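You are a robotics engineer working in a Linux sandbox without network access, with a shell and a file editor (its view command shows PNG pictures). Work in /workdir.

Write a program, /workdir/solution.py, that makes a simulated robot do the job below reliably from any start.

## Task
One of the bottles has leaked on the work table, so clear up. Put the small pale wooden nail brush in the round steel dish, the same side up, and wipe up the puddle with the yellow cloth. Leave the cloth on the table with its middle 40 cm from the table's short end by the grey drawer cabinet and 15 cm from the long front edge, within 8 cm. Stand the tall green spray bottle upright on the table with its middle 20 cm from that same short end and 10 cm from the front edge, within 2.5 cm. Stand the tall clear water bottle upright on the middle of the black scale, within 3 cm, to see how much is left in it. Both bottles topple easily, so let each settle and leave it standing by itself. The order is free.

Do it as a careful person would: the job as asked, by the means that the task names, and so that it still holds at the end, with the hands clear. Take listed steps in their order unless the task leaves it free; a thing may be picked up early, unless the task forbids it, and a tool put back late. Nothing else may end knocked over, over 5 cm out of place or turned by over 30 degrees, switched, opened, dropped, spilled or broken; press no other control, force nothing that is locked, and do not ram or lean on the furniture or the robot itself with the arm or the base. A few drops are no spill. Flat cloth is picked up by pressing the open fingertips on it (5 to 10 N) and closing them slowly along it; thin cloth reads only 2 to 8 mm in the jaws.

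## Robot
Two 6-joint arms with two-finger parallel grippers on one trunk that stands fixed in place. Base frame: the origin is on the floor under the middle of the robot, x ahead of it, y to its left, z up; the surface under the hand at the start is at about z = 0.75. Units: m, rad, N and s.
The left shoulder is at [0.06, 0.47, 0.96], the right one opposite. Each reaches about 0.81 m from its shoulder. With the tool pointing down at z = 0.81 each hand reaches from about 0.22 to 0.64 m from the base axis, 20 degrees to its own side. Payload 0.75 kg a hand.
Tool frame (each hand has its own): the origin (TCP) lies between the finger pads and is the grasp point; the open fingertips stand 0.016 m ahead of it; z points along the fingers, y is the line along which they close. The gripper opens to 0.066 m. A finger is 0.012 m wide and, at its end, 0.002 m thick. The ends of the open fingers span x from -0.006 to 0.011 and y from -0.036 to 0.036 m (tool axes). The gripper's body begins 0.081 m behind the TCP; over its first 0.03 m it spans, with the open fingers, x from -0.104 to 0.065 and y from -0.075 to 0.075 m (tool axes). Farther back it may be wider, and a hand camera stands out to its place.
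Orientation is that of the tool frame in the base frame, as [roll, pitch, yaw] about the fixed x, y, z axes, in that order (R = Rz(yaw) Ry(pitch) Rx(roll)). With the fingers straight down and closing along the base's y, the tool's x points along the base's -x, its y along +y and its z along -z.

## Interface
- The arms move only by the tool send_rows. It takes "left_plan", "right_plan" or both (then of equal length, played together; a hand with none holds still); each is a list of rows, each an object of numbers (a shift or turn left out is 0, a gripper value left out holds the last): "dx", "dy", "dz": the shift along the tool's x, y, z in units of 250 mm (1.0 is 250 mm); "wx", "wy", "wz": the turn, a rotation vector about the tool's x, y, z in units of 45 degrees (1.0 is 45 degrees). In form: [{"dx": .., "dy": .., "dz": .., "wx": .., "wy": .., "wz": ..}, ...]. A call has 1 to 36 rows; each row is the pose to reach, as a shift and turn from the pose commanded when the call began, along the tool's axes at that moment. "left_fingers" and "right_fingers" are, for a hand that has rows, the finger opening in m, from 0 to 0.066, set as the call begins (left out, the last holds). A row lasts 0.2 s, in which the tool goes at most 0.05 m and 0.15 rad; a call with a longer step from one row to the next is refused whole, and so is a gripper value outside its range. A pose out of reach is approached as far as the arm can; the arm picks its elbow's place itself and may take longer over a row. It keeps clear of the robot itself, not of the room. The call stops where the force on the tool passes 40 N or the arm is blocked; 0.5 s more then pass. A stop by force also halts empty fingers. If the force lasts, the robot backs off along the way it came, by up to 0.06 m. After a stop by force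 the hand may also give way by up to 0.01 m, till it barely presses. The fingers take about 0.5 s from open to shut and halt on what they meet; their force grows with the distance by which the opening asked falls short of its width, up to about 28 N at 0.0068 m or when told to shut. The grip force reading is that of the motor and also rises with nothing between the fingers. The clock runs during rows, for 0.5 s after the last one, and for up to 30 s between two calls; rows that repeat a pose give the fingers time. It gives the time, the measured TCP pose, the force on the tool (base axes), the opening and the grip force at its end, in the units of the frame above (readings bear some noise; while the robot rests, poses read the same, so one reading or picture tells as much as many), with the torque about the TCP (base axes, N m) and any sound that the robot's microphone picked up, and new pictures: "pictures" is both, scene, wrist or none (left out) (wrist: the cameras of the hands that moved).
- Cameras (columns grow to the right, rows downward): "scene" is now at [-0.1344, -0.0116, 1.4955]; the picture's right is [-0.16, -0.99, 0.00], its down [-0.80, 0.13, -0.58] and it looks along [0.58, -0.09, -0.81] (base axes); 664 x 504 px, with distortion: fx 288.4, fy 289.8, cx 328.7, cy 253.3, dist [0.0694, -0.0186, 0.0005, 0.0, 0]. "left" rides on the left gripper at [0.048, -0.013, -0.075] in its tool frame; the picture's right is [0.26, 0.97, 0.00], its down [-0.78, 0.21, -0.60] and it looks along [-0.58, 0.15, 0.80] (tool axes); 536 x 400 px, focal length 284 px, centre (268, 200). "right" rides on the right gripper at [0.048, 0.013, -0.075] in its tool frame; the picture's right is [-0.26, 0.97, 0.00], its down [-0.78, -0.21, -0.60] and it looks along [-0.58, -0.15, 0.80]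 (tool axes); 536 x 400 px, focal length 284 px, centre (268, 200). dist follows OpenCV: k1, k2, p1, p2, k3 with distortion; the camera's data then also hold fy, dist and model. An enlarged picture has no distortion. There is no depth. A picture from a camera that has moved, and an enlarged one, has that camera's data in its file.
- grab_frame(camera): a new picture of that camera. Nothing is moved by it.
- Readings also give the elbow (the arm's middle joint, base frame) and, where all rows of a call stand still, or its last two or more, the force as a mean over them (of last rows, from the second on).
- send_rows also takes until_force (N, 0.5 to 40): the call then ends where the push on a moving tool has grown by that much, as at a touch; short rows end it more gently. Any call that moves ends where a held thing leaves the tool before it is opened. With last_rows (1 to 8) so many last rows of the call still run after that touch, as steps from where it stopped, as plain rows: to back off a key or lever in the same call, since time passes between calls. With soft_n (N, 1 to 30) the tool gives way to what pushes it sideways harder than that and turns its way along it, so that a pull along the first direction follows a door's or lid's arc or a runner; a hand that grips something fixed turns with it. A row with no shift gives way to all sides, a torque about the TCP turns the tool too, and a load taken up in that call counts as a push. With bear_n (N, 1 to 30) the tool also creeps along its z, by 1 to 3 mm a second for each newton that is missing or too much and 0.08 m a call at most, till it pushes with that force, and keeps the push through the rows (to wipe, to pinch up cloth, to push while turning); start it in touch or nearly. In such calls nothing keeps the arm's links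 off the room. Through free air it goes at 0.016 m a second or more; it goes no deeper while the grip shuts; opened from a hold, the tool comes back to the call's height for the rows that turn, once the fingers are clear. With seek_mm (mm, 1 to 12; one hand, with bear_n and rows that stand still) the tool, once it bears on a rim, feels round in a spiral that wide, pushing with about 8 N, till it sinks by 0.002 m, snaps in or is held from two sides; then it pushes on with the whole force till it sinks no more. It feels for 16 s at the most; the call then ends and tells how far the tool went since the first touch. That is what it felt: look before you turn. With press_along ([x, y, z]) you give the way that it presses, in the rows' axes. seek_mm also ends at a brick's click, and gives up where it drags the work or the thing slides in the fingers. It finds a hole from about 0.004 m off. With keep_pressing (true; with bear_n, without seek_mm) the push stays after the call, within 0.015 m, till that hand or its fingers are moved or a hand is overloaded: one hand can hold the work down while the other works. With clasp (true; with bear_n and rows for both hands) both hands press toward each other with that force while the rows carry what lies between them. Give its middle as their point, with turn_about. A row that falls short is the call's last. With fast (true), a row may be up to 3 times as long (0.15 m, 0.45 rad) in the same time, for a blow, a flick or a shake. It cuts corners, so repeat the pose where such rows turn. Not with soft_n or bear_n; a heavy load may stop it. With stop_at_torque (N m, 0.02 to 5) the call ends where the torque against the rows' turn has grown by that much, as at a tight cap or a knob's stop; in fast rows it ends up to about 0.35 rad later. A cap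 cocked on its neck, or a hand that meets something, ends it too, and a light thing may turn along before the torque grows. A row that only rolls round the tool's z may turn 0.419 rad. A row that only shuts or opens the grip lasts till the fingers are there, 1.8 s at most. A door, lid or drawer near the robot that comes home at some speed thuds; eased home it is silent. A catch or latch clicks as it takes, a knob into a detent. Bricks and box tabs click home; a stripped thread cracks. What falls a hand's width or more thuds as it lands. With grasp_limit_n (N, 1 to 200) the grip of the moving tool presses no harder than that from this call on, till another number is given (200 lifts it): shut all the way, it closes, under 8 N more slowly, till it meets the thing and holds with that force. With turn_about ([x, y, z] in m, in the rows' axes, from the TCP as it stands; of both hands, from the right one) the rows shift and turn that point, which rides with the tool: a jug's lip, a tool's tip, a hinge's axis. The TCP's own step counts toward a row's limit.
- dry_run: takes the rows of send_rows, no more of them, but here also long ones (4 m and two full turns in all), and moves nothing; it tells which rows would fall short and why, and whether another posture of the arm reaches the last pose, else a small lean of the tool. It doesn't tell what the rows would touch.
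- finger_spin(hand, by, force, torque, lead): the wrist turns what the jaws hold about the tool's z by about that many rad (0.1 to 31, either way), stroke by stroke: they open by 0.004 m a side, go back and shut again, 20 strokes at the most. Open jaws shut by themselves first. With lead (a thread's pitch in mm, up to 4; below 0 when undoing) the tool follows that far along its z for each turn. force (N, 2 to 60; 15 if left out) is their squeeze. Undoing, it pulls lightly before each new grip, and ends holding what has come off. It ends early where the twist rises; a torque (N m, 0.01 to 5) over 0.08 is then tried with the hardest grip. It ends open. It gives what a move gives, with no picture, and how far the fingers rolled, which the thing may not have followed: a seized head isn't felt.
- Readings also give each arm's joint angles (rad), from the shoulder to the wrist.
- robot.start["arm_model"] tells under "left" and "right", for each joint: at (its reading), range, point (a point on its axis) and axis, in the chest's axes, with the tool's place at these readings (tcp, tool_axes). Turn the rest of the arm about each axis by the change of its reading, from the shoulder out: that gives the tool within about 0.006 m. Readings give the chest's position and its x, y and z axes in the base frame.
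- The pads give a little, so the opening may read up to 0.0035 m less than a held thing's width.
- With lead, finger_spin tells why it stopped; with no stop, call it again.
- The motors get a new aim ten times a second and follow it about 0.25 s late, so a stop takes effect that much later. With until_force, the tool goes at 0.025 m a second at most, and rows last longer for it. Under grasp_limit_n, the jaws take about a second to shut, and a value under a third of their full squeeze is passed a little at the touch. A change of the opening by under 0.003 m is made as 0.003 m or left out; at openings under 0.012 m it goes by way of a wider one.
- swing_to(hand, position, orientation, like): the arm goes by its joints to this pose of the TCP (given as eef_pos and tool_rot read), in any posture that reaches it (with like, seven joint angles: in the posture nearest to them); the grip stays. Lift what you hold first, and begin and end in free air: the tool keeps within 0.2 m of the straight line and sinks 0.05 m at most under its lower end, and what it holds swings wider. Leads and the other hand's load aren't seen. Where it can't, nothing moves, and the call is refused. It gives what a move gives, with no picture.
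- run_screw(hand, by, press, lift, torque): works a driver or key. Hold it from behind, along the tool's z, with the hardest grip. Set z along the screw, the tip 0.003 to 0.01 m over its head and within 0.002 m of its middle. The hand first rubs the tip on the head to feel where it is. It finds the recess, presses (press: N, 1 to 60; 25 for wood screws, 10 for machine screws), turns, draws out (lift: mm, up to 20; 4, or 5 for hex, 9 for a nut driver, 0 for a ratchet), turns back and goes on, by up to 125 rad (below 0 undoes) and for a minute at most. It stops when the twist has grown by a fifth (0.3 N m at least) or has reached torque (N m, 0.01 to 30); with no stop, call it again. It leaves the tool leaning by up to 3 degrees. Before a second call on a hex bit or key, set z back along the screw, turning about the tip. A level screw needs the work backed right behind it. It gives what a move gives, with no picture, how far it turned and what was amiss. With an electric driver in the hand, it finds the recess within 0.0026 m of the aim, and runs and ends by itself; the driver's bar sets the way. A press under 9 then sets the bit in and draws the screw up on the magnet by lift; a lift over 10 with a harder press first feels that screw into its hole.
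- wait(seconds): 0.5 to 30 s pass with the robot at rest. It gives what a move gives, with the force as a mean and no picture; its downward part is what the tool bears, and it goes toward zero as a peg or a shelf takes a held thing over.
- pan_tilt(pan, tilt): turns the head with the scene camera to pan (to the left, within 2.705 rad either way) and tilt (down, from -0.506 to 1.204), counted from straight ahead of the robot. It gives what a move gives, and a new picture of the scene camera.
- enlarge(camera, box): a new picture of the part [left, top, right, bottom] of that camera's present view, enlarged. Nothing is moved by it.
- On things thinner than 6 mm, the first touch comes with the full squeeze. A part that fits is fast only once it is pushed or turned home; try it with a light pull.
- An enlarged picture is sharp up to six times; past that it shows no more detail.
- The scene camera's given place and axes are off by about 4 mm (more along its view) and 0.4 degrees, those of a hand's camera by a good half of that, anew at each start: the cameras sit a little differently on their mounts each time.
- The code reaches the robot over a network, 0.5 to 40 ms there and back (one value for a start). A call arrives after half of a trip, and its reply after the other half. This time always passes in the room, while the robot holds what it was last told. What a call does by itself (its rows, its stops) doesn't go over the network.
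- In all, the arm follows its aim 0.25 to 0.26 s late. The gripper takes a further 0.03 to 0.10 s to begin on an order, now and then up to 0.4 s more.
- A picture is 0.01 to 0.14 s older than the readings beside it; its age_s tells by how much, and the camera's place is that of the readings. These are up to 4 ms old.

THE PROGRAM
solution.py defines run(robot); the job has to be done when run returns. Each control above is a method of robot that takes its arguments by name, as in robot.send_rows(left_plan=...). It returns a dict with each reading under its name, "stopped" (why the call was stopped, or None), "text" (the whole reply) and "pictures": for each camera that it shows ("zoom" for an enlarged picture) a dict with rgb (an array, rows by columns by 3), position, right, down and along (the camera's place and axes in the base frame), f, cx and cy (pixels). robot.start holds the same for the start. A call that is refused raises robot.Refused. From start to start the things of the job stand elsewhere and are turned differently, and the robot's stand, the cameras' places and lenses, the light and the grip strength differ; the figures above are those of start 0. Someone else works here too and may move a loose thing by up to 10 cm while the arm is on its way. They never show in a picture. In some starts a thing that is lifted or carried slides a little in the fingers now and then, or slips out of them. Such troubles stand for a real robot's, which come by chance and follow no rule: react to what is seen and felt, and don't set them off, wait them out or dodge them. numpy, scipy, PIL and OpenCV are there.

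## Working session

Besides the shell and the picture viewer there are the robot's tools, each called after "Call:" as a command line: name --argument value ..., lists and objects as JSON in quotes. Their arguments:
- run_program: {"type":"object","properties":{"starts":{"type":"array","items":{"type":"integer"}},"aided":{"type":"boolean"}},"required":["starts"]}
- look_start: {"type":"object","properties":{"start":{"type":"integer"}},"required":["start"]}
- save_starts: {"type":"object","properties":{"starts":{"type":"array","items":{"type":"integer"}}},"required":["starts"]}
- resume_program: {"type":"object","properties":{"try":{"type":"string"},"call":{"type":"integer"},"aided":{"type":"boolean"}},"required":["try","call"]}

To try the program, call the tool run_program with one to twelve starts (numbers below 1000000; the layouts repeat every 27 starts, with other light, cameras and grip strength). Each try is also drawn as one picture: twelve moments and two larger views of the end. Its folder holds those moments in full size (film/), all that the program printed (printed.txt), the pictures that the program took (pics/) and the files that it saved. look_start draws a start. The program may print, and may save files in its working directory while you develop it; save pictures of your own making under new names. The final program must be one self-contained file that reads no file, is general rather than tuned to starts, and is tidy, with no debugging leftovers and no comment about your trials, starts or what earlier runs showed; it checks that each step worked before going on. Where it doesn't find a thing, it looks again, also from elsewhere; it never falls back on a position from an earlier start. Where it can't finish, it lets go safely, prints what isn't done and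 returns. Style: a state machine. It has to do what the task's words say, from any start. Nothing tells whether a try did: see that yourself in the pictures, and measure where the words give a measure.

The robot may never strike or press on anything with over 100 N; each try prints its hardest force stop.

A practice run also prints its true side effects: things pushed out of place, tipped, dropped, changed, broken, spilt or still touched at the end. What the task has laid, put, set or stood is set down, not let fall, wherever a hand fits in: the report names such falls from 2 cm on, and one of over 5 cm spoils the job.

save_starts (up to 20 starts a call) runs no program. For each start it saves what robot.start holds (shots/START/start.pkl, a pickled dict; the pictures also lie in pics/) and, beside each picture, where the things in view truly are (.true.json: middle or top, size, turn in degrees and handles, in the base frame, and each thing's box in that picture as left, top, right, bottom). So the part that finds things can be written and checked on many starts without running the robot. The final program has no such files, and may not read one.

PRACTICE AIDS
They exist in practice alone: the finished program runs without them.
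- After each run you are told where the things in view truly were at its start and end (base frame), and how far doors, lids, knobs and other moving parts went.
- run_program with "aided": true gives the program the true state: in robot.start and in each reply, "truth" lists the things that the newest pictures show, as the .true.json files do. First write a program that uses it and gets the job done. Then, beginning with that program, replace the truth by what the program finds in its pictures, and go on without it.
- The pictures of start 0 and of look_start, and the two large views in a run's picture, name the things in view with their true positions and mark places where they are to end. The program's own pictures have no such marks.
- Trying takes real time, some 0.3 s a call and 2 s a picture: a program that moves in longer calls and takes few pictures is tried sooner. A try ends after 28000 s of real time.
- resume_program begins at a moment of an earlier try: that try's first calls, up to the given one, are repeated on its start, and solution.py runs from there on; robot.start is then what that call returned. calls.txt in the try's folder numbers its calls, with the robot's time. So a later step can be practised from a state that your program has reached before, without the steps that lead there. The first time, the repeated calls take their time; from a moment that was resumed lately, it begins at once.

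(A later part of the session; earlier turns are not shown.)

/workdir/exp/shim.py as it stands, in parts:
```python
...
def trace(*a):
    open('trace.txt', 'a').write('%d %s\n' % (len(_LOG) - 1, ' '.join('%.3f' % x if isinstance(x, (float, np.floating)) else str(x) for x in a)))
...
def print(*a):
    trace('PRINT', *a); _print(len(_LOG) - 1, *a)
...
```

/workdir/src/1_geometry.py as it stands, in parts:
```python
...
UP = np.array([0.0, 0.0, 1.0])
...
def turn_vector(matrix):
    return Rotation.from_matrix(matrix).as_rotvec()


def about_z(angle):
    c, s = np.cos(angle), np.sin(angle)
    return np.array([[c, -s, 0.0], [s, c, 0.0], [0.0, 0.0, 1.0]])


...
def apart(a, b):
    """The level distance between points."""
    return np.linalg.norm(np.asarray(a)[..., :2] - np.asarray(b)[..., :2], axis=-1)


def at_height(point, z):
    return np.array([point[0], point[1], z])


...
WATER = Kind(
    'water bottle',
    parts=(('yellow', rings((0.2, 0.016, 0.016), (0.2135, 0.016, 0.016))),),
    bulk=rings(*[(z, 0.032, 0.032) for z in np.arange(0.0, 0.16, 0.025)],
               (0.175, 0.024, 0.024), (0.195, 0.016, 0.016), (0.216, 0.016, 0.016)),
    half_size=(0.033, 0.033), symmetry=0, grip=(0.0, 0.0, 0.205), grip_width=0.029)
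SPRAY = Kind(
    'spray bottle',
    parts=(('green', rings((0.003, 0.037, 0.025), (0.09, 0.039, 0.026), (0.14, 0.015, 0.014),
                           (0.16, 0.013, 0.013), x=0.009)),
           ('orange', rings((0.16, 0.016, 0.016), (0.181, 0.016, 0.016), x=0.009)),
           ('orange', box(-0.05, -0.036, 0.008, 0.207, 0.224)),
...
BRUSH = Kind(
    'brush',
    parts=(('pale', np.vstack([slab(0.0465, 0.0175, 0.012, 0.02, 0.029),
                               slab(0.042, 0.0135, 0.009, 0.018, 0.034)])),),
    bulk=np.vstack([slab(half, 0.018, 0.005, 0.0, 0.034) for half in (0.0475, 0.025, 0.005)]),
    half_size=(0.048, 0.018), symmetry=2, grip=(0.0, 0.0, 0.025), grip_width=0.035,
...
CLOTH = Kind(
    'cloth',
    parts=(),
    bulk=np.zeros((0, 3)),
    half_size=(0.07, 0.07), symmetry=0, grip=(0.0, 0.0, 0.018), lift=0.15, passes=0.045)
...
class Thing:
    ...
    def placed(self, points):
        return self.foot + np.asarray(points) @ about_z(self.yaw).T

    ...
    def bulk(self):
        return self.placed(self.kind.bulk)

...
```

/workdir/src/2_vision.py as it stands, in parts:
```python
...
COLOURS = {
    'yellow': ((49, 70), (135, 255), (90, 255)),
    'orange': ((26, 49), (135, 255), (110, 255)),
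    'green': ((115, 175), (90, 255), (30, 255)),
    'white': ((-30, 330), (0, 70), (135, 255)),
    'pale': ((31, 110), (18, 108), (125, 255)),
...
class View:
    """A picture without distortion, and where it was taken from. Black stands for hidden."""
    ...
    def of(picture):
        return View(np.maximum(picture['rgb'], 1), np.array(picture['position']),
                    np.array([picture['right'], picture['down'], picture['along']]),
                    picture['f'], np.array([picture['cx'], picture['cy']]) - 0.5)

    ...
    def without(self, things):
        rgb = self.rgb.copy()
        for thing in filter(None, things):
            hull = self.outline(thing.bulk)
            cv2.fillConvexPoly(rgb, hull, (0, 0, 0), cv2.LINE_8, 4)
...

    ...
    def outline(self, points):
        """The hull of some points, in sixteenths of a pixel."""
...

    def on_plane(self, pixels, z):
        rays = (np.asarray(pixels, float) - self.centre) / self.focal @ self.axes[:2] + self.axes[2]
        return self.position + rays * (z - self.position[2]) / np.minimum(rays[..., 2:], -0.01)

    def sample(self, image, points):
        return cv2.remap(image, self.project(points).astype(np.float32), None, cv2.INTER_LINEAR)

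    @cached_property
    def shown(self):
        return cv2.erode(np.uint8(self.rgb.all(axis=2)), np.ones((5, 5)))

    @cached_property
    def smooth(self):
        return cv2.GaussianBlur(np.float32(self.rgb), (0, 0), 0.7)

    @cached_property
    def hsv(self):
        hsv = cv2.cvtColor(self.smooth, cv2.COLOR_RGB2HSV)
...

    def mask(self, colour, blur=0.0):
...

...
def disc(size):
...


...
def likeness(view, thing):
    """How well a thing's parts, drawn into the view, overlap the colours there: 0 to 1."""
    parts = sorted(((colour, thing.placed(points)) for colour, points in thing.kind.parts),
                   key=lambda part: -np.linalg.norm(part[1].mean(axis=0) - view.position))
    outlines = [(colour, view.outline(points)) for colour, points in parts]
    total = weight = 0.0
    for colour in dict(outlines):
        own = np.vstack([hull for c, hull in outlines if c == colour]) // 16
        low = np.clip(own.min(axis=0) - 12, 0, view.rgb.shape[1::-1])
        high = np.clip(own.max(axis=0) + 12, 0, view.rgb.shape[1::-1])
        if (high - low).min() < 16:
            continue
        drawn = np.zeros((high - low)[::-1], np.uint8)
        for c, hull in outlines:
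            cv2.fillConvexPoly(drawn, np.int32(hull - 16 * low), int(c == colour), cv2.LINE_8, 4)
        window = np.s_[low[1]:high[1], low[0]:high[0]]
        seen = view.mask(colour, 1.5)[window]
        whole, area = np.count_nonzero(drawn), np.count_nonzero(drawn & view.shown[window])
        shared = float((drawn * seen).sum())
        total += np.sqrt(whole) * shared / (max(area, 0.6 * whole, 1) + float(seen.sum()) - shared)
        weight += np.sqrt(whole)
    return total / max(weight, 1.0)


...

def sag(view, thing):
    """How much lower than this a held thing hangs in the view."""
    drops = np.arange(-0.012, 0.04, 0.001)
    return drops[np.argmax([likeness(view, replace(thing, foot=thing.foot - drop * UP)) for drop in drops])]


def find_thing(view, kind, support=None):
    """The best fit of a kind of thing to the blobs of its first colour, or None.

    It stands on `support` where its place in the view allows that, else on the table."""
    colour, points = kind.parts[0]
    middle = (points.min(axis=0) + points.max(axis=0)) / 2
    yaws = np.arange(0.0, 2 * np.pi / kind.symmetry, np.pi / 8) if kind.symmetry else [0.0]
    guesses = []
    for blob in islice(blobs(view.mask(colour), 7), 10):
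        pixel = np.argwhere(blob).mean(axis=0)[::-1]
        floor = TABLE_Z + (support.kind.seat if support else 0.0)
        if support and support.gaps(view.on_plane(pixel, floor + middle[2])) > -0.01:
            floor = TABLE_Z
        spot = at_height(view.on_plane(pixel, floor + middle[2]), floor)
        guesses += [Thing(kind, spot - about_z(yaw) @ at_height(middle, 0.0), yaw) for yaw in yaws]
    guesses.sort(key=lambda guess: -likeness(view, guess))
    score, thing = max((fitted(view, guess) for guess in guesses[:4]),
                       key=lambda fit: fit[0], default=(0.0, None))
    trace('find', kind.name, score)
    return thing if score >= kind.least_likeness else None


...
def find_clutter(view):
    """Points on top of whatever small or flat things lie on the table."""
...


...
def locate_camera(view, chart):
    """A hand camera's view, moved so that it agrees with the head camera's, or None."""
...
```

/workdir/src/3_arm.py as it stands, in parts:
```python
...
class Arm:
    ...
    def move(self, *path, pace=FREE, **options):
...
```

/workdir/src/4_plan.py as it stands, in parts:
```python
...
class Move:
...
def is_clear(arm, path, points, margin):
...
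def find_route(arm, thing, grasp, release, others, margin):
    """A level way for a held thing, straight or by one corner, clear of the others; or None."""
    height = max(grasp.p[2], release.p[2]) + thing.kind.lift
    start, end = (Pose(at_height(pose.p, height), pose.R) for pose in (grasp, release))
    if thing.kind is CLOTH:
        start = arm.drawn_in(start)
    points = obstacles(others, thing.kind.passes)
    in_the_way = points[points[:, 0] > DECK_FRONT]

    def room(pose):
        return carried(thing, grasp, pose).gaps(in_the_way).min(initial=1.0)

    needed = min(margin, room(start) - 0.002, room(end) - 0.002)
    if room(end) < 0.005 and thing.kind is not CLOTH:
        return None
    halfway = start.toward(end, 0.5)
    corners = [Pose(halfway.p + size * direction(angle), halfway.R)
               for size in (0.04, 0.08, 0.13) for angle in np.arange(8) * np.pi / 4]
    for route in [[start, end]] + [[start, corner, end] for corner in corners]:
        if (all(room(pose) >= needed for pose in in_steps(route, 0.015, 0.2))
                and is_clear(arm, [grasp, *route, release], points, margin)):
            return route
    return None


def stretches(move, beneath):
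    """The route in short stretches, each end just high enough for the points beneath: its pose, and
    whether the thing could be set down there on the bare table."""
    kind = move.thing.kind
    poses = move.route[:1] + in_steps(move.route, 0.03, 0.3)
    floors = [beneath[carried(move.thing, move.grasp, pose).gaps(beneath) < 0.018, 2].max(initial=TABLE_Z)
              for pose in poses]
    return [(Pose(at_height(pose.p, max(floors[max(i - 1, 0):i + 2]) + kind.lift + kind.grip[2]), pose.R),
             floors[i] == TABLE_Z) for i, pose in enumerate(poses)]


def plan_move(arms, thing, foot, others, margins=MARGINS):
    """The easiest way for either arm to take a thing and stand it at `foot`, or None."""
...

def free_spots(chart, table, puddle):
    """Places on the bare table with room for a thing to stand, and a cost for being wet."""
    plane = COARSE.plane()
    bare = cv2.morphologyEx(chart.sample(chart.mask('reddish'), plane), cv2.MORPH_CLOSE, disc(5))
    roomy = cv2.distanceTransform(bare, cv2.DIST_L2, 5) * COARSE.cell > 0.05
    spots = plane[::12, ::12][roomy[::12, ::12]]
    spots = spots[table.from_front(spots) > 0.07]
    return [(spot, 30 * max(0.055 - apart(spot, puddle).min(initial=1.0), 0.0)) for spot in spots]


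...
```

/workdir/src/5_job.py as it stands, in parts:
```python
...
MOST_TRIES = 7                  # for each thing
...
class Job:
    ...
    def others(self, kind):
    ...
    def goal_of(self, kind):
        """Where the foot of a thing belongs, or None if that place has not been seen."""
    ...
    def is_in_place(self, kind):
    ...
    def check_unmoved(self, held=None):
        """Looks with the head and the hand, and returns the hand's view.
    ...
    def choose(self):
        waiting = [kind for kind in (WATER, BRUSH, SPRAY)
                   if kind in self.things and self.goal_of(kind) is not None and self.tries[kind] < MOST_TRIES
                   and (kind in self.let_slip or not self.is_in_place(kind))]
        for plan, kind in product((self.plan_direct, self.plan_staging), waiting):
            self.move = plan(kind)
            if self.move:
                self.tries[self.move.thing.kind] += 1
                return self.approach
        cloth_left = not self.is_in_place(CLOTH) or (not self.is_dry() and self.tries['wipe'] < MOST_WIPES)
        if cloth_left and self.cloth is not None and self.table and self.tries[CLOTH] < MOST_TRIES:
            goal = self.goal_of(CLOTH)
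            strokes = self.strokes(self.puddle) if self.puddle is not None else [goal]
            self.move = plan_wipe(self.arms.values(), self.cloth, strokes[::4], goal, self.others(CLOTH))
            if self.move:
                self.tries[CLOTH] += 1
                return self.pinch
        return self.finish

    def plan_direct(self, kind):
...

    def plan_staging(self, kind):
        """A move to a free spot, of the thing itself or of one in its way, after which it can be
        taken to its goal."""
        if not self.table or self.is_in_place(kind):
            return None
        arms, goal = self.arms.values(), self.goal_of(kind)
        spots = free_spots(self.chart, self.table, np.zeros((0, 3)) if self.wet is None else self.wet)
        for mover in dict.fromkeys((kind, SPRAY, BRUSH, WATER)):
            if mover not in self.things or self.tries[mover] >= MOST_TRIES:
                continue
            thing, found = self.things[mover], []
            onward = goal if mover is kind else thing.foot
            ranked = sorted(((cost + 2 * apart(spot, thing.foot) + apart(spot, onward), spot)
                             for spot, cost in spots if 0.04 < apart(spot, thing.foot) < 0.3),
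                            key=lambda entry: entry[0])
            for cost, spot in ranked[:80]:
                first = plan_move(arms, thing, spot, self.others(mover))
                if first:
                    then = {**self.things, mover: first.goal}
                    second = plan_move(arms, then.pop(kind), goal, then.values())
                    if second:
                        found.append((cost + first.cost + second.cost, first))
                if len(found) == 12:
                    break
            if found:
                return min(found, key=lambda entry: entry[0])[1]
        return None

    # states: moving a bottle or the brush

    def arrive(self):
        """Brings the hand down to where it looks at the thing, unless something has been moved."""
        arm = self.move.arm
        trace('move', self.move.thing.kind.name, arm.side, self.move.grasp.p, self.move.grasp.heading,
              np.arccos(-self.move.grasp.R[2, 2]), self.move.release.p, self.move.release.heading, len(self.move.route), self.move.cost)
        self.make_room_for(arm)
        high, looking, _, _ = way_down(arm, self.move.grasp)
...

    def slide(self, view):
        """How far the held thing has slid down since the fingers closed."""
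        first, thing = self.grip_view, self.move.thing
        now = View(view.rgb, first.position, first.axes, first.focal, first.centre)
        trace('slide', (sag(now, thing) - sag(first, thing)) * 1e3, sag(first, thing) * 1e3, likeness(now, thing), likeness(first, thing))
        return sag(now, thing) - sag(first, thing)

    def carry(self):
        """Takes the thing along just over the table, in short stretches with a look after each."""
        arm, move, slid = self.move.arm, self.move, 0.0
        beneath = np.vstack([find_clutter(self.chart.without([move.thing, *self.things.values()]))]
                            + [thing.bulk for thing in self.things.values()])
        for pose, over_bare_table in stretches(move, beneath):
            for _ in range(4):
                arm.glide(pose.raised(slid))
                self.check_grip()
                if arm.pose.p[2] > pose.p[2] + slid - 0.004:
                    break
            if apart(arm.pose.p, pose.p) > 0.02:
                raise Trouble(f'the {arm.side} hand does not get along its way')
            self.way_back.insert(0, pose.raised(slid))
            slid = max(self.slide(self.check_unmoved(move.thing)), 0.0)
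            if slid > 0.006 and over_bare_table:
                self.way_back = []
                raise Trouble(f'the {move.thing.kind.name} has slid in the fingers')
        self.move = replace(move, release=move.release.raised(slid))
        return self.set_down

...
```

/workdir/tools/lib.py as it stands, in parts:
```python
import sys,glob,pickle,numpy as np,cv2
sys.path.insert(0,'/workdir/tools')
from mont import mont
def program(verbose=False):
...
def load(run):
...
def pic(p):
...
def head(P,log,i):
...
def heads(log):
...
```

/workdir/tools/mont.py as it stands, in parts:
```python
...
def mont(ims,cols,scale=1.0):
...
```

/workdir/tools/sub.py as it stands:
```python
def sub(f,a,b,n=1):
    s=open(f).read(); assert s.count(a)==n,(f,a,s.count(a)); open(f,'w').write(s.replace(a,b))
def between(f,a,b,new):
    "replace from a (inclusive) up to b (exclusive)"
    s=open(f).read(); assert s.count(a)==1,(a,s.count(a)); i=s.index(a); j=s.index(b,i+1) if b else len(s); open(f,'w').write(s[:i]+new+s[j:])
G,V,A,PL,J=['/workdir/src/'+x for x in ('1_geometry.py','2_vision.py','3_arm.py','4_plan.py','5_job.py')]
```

View /workdir/v/a.png

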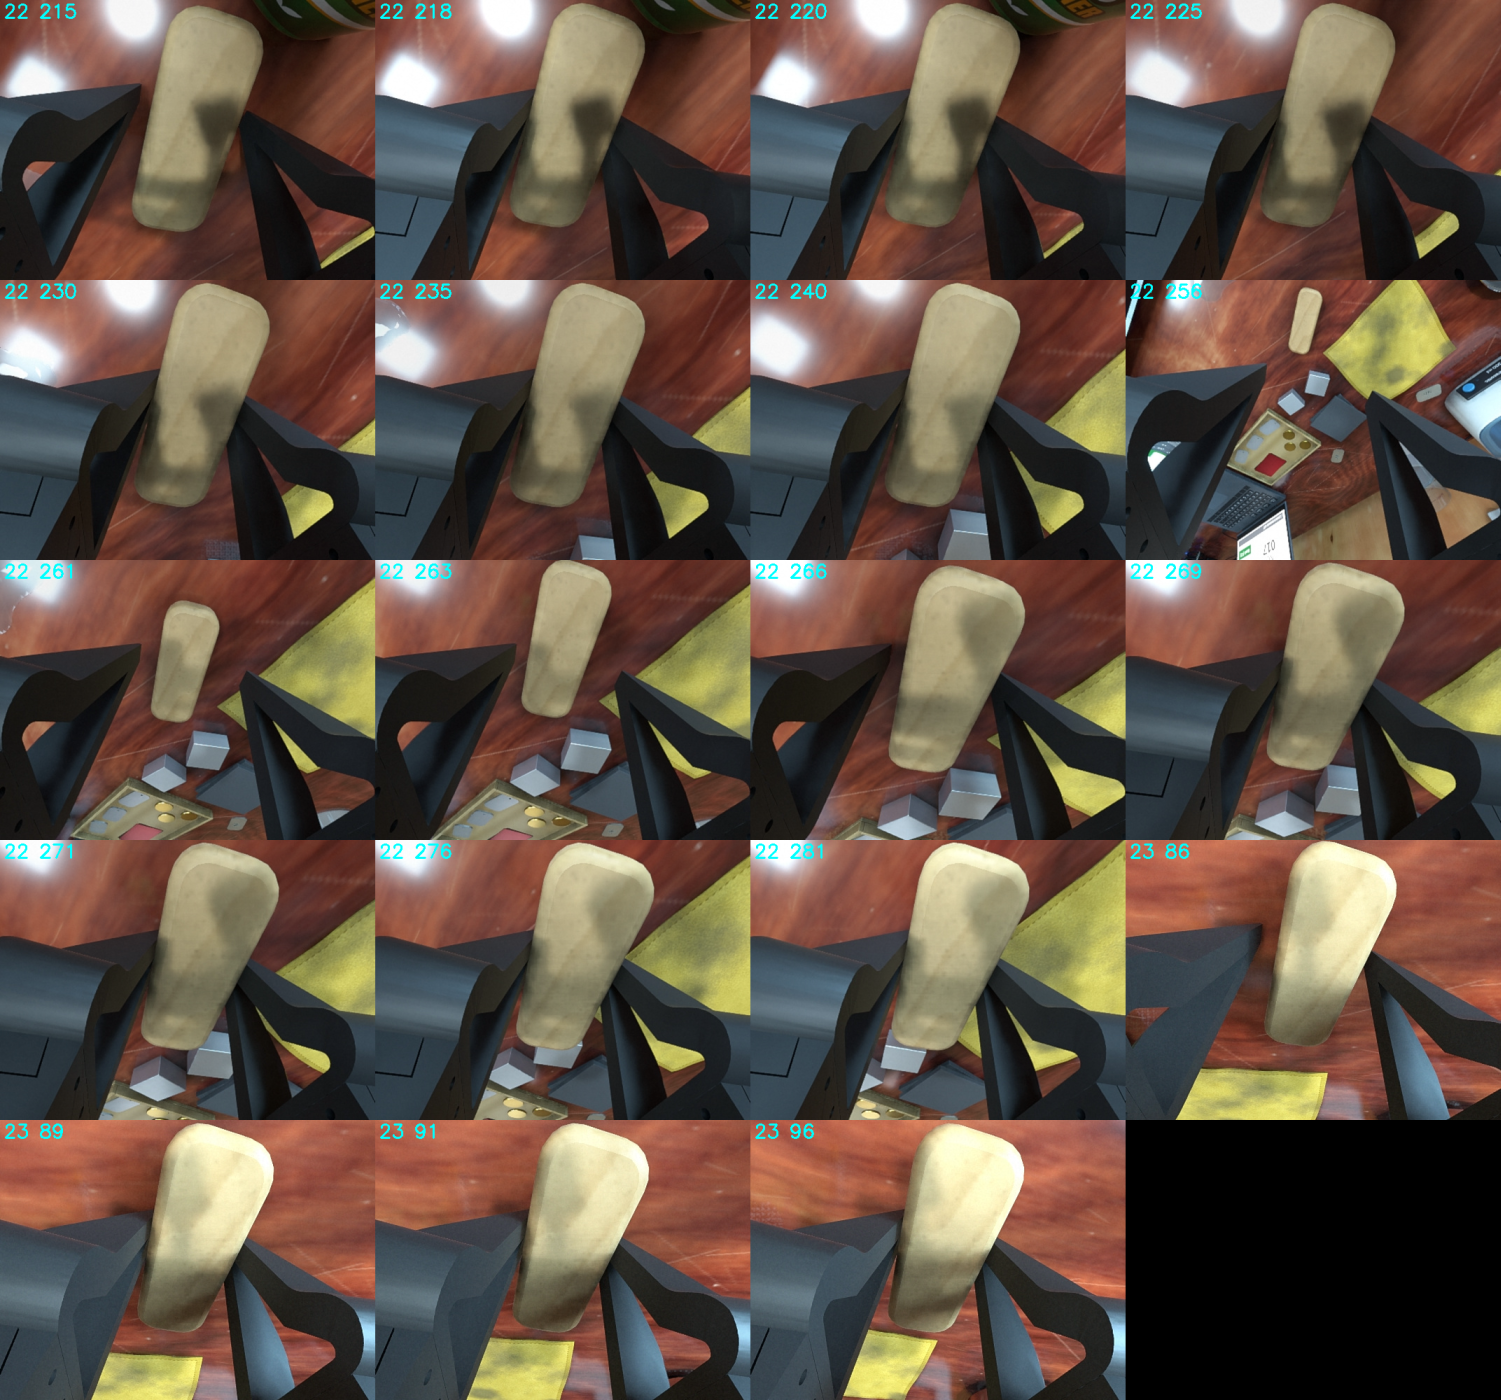

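```bash
cd /workdir && cat > tools/t_sag.py <<'EOF'
import sys,glob,re; sys.path.insert(0,'/workdir/tools')
from lib import *
P=program()
nums=lambda s:[np.array(x.split(),float) for x in re.findall(r'\[([-\d. e]+)\]',s)]
def carries(run):
    "list of (kind, side, first picture index, later picture indices)"
    log=load(run); out=[]; state=None
    for l in open(f'/workdir/runs/{run}/trace.txt'):
        w=l.split(); i=int(w[0])
        if w[1]=='move': kind={'water':P.WATER,'brush':P.BRUSH,'spray':P.SPRAY,'cloth':None}[w[2]]; side=[x for x in w if x in('left','right')][0]; heading=float(l.split(']')[1].split()[0])
        if w[1]=='look': lastlook=i
        if w[1]=='state':
            state=w[2]
            if state=='carry': out.append((kind,side,lastlook,[],heading))
        if w[1]=='look' and state in('carry','set_down'): out[-1][3].append(i)
    return log,out
def cases(runs):
  for run in runs:
    log,cs=carries(run)
    for kind,side,i0,later,heading in cs:
        chart=head(P,log,[h for h in heads(log) if h<i0][0])
        raw=P.View.of(pic(log[i0][2]['pictures'][side])); first=P.locate_camera(raw,chart) or raw
        j=max(j for j in range(i0+1) if side+'_eef_pos' in log[j][2]); p=np.array(log[j][2][side+'_eef_pos'])
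        p=first.position+(first.axes.T@raw.axes)@(p-raw.position)
        best=None
        for yaw in (heading,heading+np.pi):
            t=P.Thing(kind,P.at_height(p-P.about_z(yaw)@kind.grip,0.75),yaw)
            if best is None or P.likeness(first,t)>P.likeness(first,best): best=t
        views=[P.View(P.View.of(pic(log[i][2]['pictures'][side])).rgb,first.position,first.axes,first.focal,first.centre) for i in later]
        yield run,i0,best,first,views
if __name__=='__main__':
    runs=[f.split('/')[-2] for a in sys.argv[1:] for f in sorted(glob.glob(f'/workdir/runs/{a}*/log.pkl'))]
    for run,i0,t,first,views in cases(runs):
        s0=P.sag(first,t)
        print(run,i0,t.kind.name[:5],'%.0f (%.2f):'%(s0*1e3,P.likeness(first,t)),' '.join('%.0f'%((P.sag(v,t)-s0)*1e3) for v in views),flush=True)
EOF
python tools/t_sag.py 014 011_start0 011_start22 > /tmp/sag0.txt; python - <<'EOF'
import sys; sys.path.insert(0,'/workdir/tools')
from sub import *
sub(V,"""        whole, area = np.count_nonzero(drawn), np.count_nonzero(drawn & view.shown[window])
""","""        whole, area = np.count_nonzero(drawn), np.count_nonzero(drawn & view.telling(colour)[window])
""")
sub(V,"""    @cached_property
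    def grain(self):""",'''    def telling(self, colour):
        """Where the colour would be recognised: not hidden, and not in too deep a shade for it."""
        if colour not in self.masks:
            self.masks[colour] = self.shown & (self.mask('reddish') | (self.hsv[..., 2] >= COLOURS[colour][2][0]))
        return self.masks[colour]

    @cached_property
    def grain(self):''')
EOF
python tools/t_sag.py 014 011_start0 011_start22 > /tmp/sag1.txt; paste -d'\n' /tmp/sag0.txt /tmp/sag1.txt | cut -c5-
```

```text
start0 28 water 2 (0.81): -1 0 1 1 2 3 1
start0 28 water 0 (0.92): 0 0 1 0 1 2 1
start0 95 brush 0 (0.80): 0 0 1 0 0 1 1 0 0 1
start0 95 brush -1 (0.90): 0 0 0 0 0 1 0 0 0 -1
start0 172 spray 5 (0.38): 1 0 0 -1 1 2
start0 172 spray 4 (0.42): 1 1 1 0 1 2
start0 232 spray 2 (0.61): 0 0 0 0 0 0 0
start0 232 spray 2 (0.74): 0 0 0 0 -1 -1 0
start22 25 water 1 (0.81): 1 1 1 0 0 0 0
start22 25 water 1 (0.94): 0 0 0 0 0 0 0
start22 86 spray -7 (0.51): 0 0 0 0 0 -1 -1 0 0 5 10
start22 86 spray -7 (0.62): 0 0 -1 -1 -1 -1 -1 0 0 2 5
start22 172 spray -10 (0.46): 5 4 5 4
start22 172 spray -10 (0.59): 0 4 1 0
start22 218 brush 39 (0.58): 0 0 -4 -7 -11
start22 218 brush -2 (0.90): 0 -2 -2 -2 -2
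start22 269 brush 39 (0.58): 0 -39 -40 -39 -39 -39 -40 -39 -39 -39 -39 -38
start22 269 brush -1 (0.87): 0 0 -1 -1 0 0 -1 -1 0 0 0 0
start23 26 water 1 (0.80): 0 0 0 0 1 1 1
start23 26 water 1 (0.87): 0 0 0 0 1 1 1
start23 89 brush 11 (0.72): 5 0 -13 -13
start23 89 brush -3 (0.90): 0 0 1 1
start23 137 brush -2 (0.63): 0 0 0 0 -1 0 0 0 0 0 0 0 0
start23 137 brush -3 (0.86): 1 1 1 1 0 1 1 1 1 1 1 1 1
start24 26 water 2 (0.69): 0 0 0 1 1 1 1
start24 26 water 2 (0.84): -1 -1 -1 0 0 0 1
start24 92 brush -1 (0.87): 0 0 0 0 -3 -2 -2 0 0 0 1 2 2 2
start24 92 brush -2 (0.93): 0 0 0 -1 -2 -1 -3 1 1 1 2 2 2 2
start0 24 water 3 (0.86): -1
start0 24 water 3 (0.87): -3
start0 66 brush 4 (0.78): -2
start0 66 brush 4 (0.82): -3
start0 103 spray 6 (0.48): 19
start0 103 spray 6 (0.51): 19
start22 22 water 2 (0.87): -2
start22 22 water 1 (0.88): -2
start22 63 spray 2 (0.73): 6
start22 63 spray 1 (0.77): 7
start22 104 brush 38 (0.69): -37
start22 104 brush -1 (0.93): 0
```

```bash
cd /workdir && cat > /tmp/dbg.py <<'EOF'
import sys; sys.path.insert(0,'/workdir/tools')
from t_sag import *
ims=[]
for run,i0,t,first,views in cases(['014_start0','014_start22','011_start0','011_start22']):
    if t.kind is not P.SPRAY: continue
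    for v in (first,views[-1]):
        im=v.rgb[...,::-1].copy()
        for c,pts in t.kind.parts: cv2.polylines(im,[v.outline(t.placed(pts))],True,(255,0,255),1,cv2.LINE_AA,4)
        cv2.putText(im,run[:3]+run[9:]+' %d'%i0,(5,25),0,0.8,(255,255,0),2); ims.append(im)
cv2.imwrite('/workdir/v/a.png',mont(ims,4,0.8))
EOF
python /tmp/dbg.py
```

```text
(no output)
```

View /workdir/v/a.png

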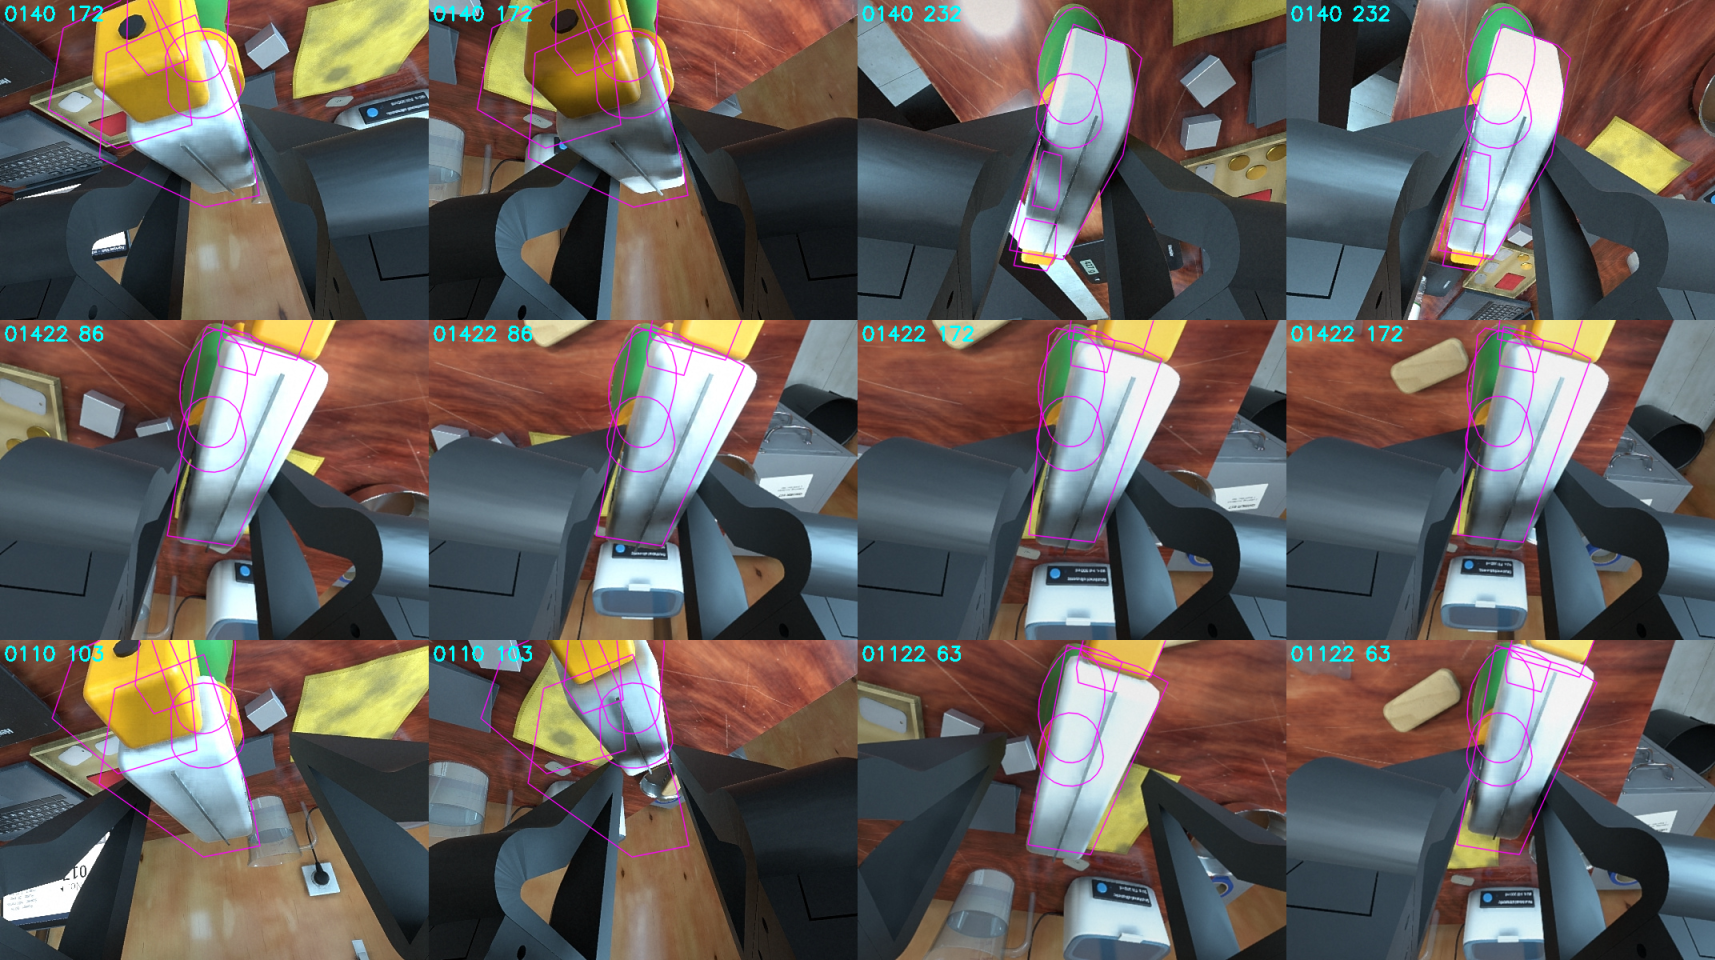

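```bash
cd /workdir && cat > /tmp/dbg.py <<'EOF'
import sys; sys.path.insert(0,'/workdir/tools')
from t_sag import *
def slide(first,now,thing,show=False):
    drops=np.arange(-0.004,0.036,0.001); shared=np.zeros(len(drops)); either=np.zeros(len(drops))
    for colour,points in thing.kind.parts:
        hull=np.zeros(first.shown.shape,np.uint8); cv2.fillConvexPoly(hull,first.outline(thing.placed(points)),1,cv2.LINE_8,4)
        rows,cols=np.nonzero((cv2.dilate(hull,P.disc(31))&first.telling(colour))[::3,::3])
        if len(rows)<20: continue
        px=3*np.c_[cols,rows]
        dist=np.linalg.norm(thing.placed(points).mean(axis=0)-first.position)
        top=thing.placed(points)[:,2].max()
        rays=(px-first.centre)/first.focal@first.axes[:2]+first.axes[2]; rays/=np.linalg.norm(rays,axis=1,keepdims=True)
        if MODE==0: pts=first.position+rays*dist
        else: pts=first.position+rays*np.clip((top-0.004-first.position[2])/np.minimum(rays[:,2:],-0.01),0,1.4*dist)
        was=first.mask(colour,1.5)[3*rows,3*cols]
        moved=pts[None]-drops[:,None,None]*P.UP
        tell=first.sample(np.float32(now.telling(colour)),moved); seen=first.sample(now.mask(colour,1.5),moved)
        shared+=(tell*np.minimum(was,seen)).sum(axis=1); either+=(tell*np.maximum(was,seen)).sum(axis=1)
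    iou=shared/np.maximum(either,1)
    return drops[iou.argmax()],iou.max(),iou[4]
for run,i0,t,first,views in cases(['014_start0','014_start22','014_start23','014_start24','011_start0','011_start22']):
  for MODE in (0,1):
    print(run,i0,t.kind.name[:5],' '.join('%.0f(%.2f)'%(a*1e3,b) for a,b,c in (slide(first,v,t) for v in views)),flush=True)
EOF
python /tmp/dbg.py | cut -c5-170
```

```text
start0 28 water 0(0.99) 0(0.98) 0(0.98) 0(0.98) 0(0.96) 0(0.93) 0(0.94)
start0 28 water 0(0.99) 0(0.98) 0(0.98) 0(0.98) 0(0.96) 0(0.93) 0(0.94)
start0 95 brush 0(0.99) 0(0.99) 0(0.99) 0(0.99) 0(0.99) 0(0.99) 0(0.99) 0(0.99) 0(0.99) 0(0.99)
start0 95 brush 0(0.99) 0(0.99) 0(0.99) 0(0.99) 0(0.99) 0(0.99) 0(0.99) 0(0.99) 0(0.99) 0(0.99)
start0 172 spray 1(0.88) 1(0.83) 1(0.83) 1(0.83) 1(0.75) 1(0.70)
start0 172 spray 1(0.89) 1(0.83) 1(0.83) 1(0.82) 1(0.75) 1(0.70)
start0 232 spray 0(0.96) 0(0.97) 0(0.94) 0(0.93) 0(0.92) 0(0.91) 0(0.89)
start0 232 spray 0(0.96) 0(0.97) 0(0.94) 0(0.93) 0(0.92) 0(0.91) 0(0.89)
start22 25 water 0(0.98) 0(0.98) 0(0.97) 0(0.98) 0(0.98) 0(0.97) 0(0.96)
start22 25 water 0(0.98) 0(0.98) 0(0.97) 0(0.98) 0(0.98) 0(0.97) 0(0.96)
start22 86 spray 0(0.98) 0(0.98) 0(0.97) 1(0.96) 3(0.96) 2(0.96) 4(0.95) 4(0.95) 3(0.91) 1(0.88) 2(0.86)
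start22 86 spray 0(0.98) 0(0.98) 0(0.97) 0(0.96) 1(0.95) 1(0.96) 3(0.94) 4(0.94) 3(0.90) 1(0.88) 2(0.86)
start22 172 spray 0(0.94) 0(0.91) 0(0.91) 0(0.91)
start22 172 spray 0(0.94) 0(0.91) 0(0.91) 0(0.91)
start22 218 brush 0(0.99) 0(0.99) 0(0.98) 0(0.98) 0(0.98)
start22 218 brush 0(0.99) 0(0.99) 0(0.98) 0(0.98) 0(0.98)
start22 269 brush 0(0.99) 0(0.98) 0(0.97) 0(0.97) 0(0.97) 0(0.97) 0(0.97) 0(0.97) 0(0.98) 0(0.98) 0(0.98) 0(0.98)
start22 269 brush 0(0.99) 0(0.98) 0(0.97) 0(0.97) 0(0.97) 0(0.97) 0(0.97) 0(0.97) 0(0.98) 0(0.98) 0(0.98) 0(0.98)
start23 26 water 0(0.98) 0(0.98) 0(0.97) 0(0.97) 0(0.95) 0(0.95) 0(0.94)
start23 26 water 0(0.98) 0(0.98) 0(0.97) 0(0.97) 0(0.95) 0(0.95) 0(0.94)
start23 89 brush 0(0.99) 0(0.98) 1(0.96) 1(0.95)
start23 89 brush 0(0.99) 0(0.98) 1(0.96) 1(0.95)
start23 137 brush 0(0.99) 0(0.96) 0(0.95) 0(0.94) 0(0.92) 0(0.92) 0(0.92) 0(0.93) 0(0.93) 0(0.93) 0(0.93) 0(0.93) 0(0.93)
start23 137 brush 0(0.99) 0(0.96) 0(0.95) 0(0.94) 0(0.92) 0(0.92) 0(0.92) 0(0.93) 0(0.93) 0(0.93) 0(0.93) 0(0.93) 0(0.93)
start24 26 water 0(0.88) 0(0.91) 0(0.94) 1(0.94) 1(0.91) 1(0.92) 1(0.90)
start24 26 water 0(0.88) 0(0.91) 0(0.94) 1(0.94) 1(0.91) 1(0.92) 1(0.90)
start24 92 brush 0(0.99) 0(0.99) 0(0.99) 0(0.98) 0(0.95) 0(0.95) 0(0.93) 0(0.92) 0(0.95) 0(0.96) 0(0.96) 0(0.97) 0(0.97) 0(0.97)
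start24 92 brush 0(0.99) 0(0.99) 0(0.99) 0(0.98) 0(0.95) 0(0.95) 0(0.93) 0(0.92) 0(0.95) 0(0.96) 0(0.96) 0(0.97) 0(0.97) 0(0.97)
start0 24 water -2(0.87)
start0 24 water -2(0.87)
start0 66 brush -2(0.91)
start0 66 brush -3(0.91)
start0 103 spray 24(0.37)
start0 103 spray 21(0.47)
start22 22 water -3(0.92)
start22 22 water -3(0.92)
start22 63 spray 7(0.62)
start22 63 spray 5(0.61)
start22 104 brush -4(0.97)
start22 104 brush -4(0.97)
```

```bash
cd /workdir && cat > /tmp/edit3.py <<'EOF'
import sys; sys.path.insert(0,'/workdir/tools')
from sub import *
sub(G,"return Rotation.from_matrix(matrix).as_rotvec()","return cv2.Rodrigues(matrix)[0].ravel()")
sub(V,"""    def on_plane(self, pixels, z):
        rays = (np.asarray(pixels, float) - self.centre) / self.focal @ self.axes[:2] + self.axes[2]
""","""    def rays(self, pixels):
        rays = (np.asarray(pixels, float) - self.centre) / self.focal @ self.axes[:2] + self.axes[2]
        return rays / np.linalg.norm(rays, axis=-1, keepdims=True)

    def on_plane(self, pixels, z):
        rays = self.rays(pixels)
""")
between(V,"def sag(view, thing):","def find_thing(",'''def slide(first, later, thing):
    """How far a held thing has moved down between two views from the hand that holds it."""
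    drops = np.arange(-0.004, 0.036, 0.001)
    shared, either = np.zeros((2, len(drops)))
    for colour, points in thing.kind.parts:
        part = thing.placed(points)
        around = cv2.fillConvexPoly(np.zeros_like(first.shown), first.outline(part), 1, cv2.LINE_8, 4)
        rows, columns = 3 * np.argwhere((cv2.dilate(around, disc(31)) & first.telling(colour))[::3, ::3]).T
        if len(rows):
            distance = np.linalg.norm(part.mean(axis=0) - first.position)
            moved = first.position + distance * first.rays(np.c_[columns, rows]) - drops[:, None, None] * UP
            was, now = first.mask(colour, 1.5)[rows, columns], first.sample(later.mask(colour, 1.5), moved)
            telling = first.sample(later.telling(colour), moved)
            shared += (telling * np.minimum(was, now)).sum(axis=1)
            either += (telling * np.maximum(was, now)).sum(axis=1)
    trace('slide', drops[np.argmax(shared / np.maximum(either, 1.0))] * 1e3, np.max(shared / np.maximum(either, 1.0)))
    return max(drops[np.argmax(shared / np.maximum(either, 1.0))], 0.0)


''')
between(J,"    def slide(self, view):","    def carry(self):","")
sub(J,"slid = max(self.slide(self.check_unmoved(move.thing)), 0.0)","slid = slide(self.grip_view, self.check_unmoved(move.thing), move.thing)")
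sub(J,"""        beneath = np.vstack([find_clutter(self.chart.without([move.thing, *self.things.values()]))]
                            + [thing.bulk for thing in self.things.values()])
        for pose, over_bare_table in stretches(move, beneath):
""","""        clutter = find_clutter(self.chart.without([move.thing, *self.things.values()]))
        for pose, over_bare_table in stretches(move, clutter, self.things.values()):
""")
between(PL,"def stretches(move, beneath):","    poses = move.route[:1]",'''def stretches(move, clutter, others):
    """The route in short stretches, each end just high enough for what lies beneath: its pose, and
    whether the thing could be set down there on the bare table."""
    kind = move.thing.kind
    beneath = np.vstack([clutter] + [thing.bulk for thing in others if thing.kind.bulk[:, 2].max() < kind.passes])
''')
sub(PL,"""    if room(end) < 0.005 and thing.kind is not CLOTH:
        return None
""","""    if room(end) < 0.005 and thing.kind is not CLOTH:
        return None
    if not (is_clear(arm, [grasp, start], points, margin) and is_clear(arm, [end, release], points, margin)):
        return None
""")
sub(PL,"is_clear(arm, [grasp, *route, release], points, margin)","is_clear(arm, route, points, margin)")
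sub(J,"""        for plan, kind in product((self.plan_direct, self.plan_staging), waiting):
            self.move = plan(kind)
""","""        for kind in waiting:
            self.move = self.plan_direct(kind) or self.plan_detour(kind)
""")
between(J,"    def plan_staging(self, kind):","    # states: moving a bottle",'''    def plan_detour(self, kind):
        """A move after which a thing can be taken to its goal: of another thing to its own goal, or
        else of the thing itself or one in its way to a free spot."""
        if not self.table or self.is_in_place(kind):
            return None
        goal = self.goal_of(kind)
        movers = [mover for mover in dict.fromkeys((kind, SPRAY, BRUSH, WATER))
                  if mover in self.things and self.tries[mover] < MOST_TRIES]

        def best_of(mover, spots):
            found = []
            for spot, cost in spots:
                first = plan_move(self.arms.values(), self.things[mover], spot, self.others(mover))
                if first:
                    then = self.things | {mover: first.goal}
                    second = plan_move(self.arms.values(), then.pop(kind), goal, then.values())
                    found += [(cost + first.cost + second.cost, first)] if second else []
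                if len(found) == 12:
                    break
            return min(found, key=lambda entry: entry[0])[1] if found else None

        def near_spots(mover):
            foot = self.things[mover].foot
            spots = [(spot, cost + 2 * apart(spot, foot) + apart(spot, goal if mover is kind else foot))
                     for spot, cost in free_spots(self.chart, self.table, self.wet) if 0.04 < apart(spot, foot) < 0.3]
            return sorted(spots, key=lambda entry: entry[1])[:80]

        choices = [(mover, [(self.goal_of(mover), 0.0)]) for mover in movers
                   if mover is not kind and self.goal_of(mover) is not None and not self.is_in_place(mover)]
        choices += [(mover, near_spots(mover)) for mover in movers]
        return next(filter(None, (best_of(*choice) for choice in choices)), None)

''')
sub(PL,"""def free_spots(chart, table, puddle):""","""def free_spots(chart, table, wet):""")
sub(PL,"""    return [(spot, 30 * max(0.055 - apart(spot, puddle).min(initial=1.0), 0.0)) for spot in spots]""",
"""    return [(spot, 0.0 if wet is None else 30 * max(0.055 - apart(spot, wet).min(initial=1.0), 0.0))
            for spot in spots]""")
EOF
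python /tmp/edit3.py && time python tools/t_all.py
```

```text
0  | wa r h0.5 l0.00>0.5 c0.0 | br l h0.4 l0.00>-0.2 c0.6 | sp r h0.0 l0.55>0.9 c1.0 * | sp l h-2.2 l0.00>-1.3 c0.3 | cl l h-0.6 l0.55>-1.2 c0.0
1  | wa r h2.1 l0.30>1.2 c1.0 | br l h-1.9 l0.30>-0.7 c1.0 | sp r h0.0 l0.55>0.9 c0.9 * | sp l h-2.2 l0.00>-1.0 c0.6 | cl l h-0.9 l0.30>-0.8 c0.0
2  | wa r h1.6 l0.00>1.3 c0.3 | br l h0.8 l0.00>0.5 c0.5 | sp r h0.0 l0.45>0.3 c0.7 * | sp l h0.3 l0.55>0.3 c1.2 | cl l h-1.5 l0.55>-0.8 c0.0
3  | wa r h0.0 l0.00>0.0 c0.1 | br l h0.8 l0.30>-0.1 c1.0 | sp r h0.0 l0.55>0.9 c1.0 * | sp l h-2.2 l0.00>-1.3 c0.3 | cl l h-0.6 l0.55>-1.2 c0.0
4  | wa r h1.0 l0.00>1.0 c0.0 | br l h0.5 l0.00>-0.1 c0.3 | sp r h0.0 l0.55>0.9 c1.2 * | sp l h-2.2 l0.00>-1.3 c0.5 | cl l h-0.5 l0.45>0.0 c0.0
5  | wa r h0.5 l0.15>0.5 c0.3 | br l h-1.2 l0.00>-1.2 c0.1 | sp l h0.0 l0.15>0.0 c0.5 | cl l h-1.4 l0.55>-0.8 c0.0
6  | wa r h0.5 l0.00>0.5 c0.1 | br l h0.6 l0.00>0.3 c0.2 | sp l h0.0 l0.15>0.0 c0.4 | cl l h-0.4 l0.30>0.0 c0.0
7  | wa r h0.5 l0.00>0.5 c0.0 | br l h1.5 l0.00>0.6 c0.7 | sp l h0.0 l0.45>0.0 c0.7 | cl l h-0.5 l0.30>0.0 c0.0
8  | wa r h0.0 l0.00>0.0 c0.1 | br l h0.6 l0.00>0.6 c0.6 | sp r h0.0 l0.55>0.9 c1.1 * | sp l h-2.2 l0.00>-1.3 c0.3 | cl l h-0.6 l0.55>-1.2 c0.0
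9  | wa r h0.5 l0.00>0.5 c0.0 | br l h-0.6 l0.00>-0.6 c0.0 | sp l h0.0 l0.45>0.0 c0.9 | cl l h-1.0 l0.45>0.0 c0.0
10  | wa r h0.5 l0.00>0.5 c0.1 | br l h0.8 l0.30>0.2 c1.1 | sp l h0.0 l0.55>0.0 c1.1 | cl l h-1.0 l0.45>-0.8 c0.0
11  | wa r h1.0 l0.00>1.0 c0.0 | br l h0.2 l0.00>0.8 c0.2 | sp l h0.0 l0.45>0.0 c1.0 | cl l h-1.0 l0.45>0.0 c0.0
12  | wa r h1.0 l0.00>1.0 c0.0 | br l h-0.2 l0.00>-0.2 c0.2 | sp r h0.0 l0.55>0.9 c1.2 * | sp l h-2.2 l0.00>-1.3 c0.5 | cl l h-0.5 l0.45>0.0 c0.0
13  | wa r h0.5 l0.15>0.5 c0.3 | sp l h0.0 l0.55>0.0 c1.0 r3 | br l h-0.8 l0.00>-1.1 c0.1 r3 | cl l h-0.9 l0.30>-0.8 c0.0
14  | wa r h1.0 l0.15>1.0 c0.3 | br l h0.5 l0.00>-0.4 c0.6 | sp l h0.0 l0.55>0.0 c1.0 | cl l h-0.9 l0.45>-0.8 c0.0
15  | wa r h1.0 l0.15>1.0 c0.2 | br l h-2.5 l0.00>-1.0 c1.0 | sp r h0.0 l0.55>0.9 c1.1 * | sp l h-2.2 l0.55>-1.3 c1.3 | cl l h-0.5 l0.45>-0.8 c0.0
16  | wa r h0.0 l0.00>0.0 c0.1 | br l h-1.3 l0.00>-1.3 c0.1 | sp r h0.0 l0.55>0.9 c1.0 * | sp l h-2.2 l0.00>-1.3 c0.3 | cl l h-0.6 l0.55>-1.2 c0.0
17  | wa r h0.5 l0.00>0.5 c0.0 | br l h-0.3 l0.00>-0.3 c0.0 | sp l h0.0 l0.30>0.0 c0.7 | cl l h-0.5 l0.15>0.0 c0.0
18  | wa r h0.5 l0.00>0.5 c0.0 | sp l h0.0 l0.30>-0.6 c0.5 9s * | br l h0.3 l0.00>0.3 c0.1 | sp l h-0.6 l0.30>-0.6 c0.4 | cl l h-0.5 l0.45>0.0 c0.0
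19  | wa r h1.0 l0.00>1.0 c0.0 | br l h-1.3 l0.00>-0.4 c0.2 | sp l h0.0 l0.15>0.0 c0.5 | cl l h-0.5 l0.00>0.0 c0.0
20  | wa r h0.5 l0.00>0.5 c0.1 | br l h-0.1 l0.00>2.0 c0.8 | sp l h0.0 l0.30>0.0 c0.5 | cl l h-0.4 l0.30>0.0 c0.0
21  | wa r h1.0 l0.00>1.0 c0.1 | br l h-1.5 l0.30>-0.9 c0.8 | sp r h0.0 l0.55>0.9 c1.0 * | sp l h-2.2 l0.00>-1.3 c0.3 | cl l h-0.6 l0.45>-1.2 c0.0
22  | wa r h0.5 l0.00>0.5 c0.0 | sp l h0.0 l0.00>0.0 c0.1 r3 | br l h-1.1 l-0.30>-0.8 c0.7 r3 | cl l h-0.5 l0.15>0.0 c0.0
23  | wa r h0.5 l0.00>0.5 c0.1 | br l h-0.2 l0.30>-0.2 c0.8 | sp l h0.0 l0.55>0.0 c0.7 | cl l h-1.5 l0.55>-0.8 c0.0
24  | wa r h1.6 l0.00>1.3 c0.3 | br l h-1.4 l0.45>-0.8 c1.5 | sp r h0.0 l0.45>0.9 c0.8 * | sp l h-2.2 l0.45>-1.3 c1.2 | cl l h-1.0 l0.55>-0.8 c0.0
25  | wa r h0.5 l0.00>0.5 c0.0 | br l h-0.1 l0.00>-0.1 c0.0 | sp r h0.0 l0.55>0.9 c1.3 5s * | sp l h-2.2 l0.00>-1.3 c0.5 | cl l h-0.5 l0.45>0.0 c0.0
26  | wa r h0.5 l0.00>0.5 c0.1 | br l h-0.3 l0.00>-0.0 c0.0 | sp l h0.0 l0.15>0.0 c0.4 | cl l h-0.4 l0.30>0.0 c0.0
real	0m38.876s
user	0m38.865s
sys	0m0.268s
```

```bash
cd /workdir && python tools/build.py
```

```text
1411 lines
```

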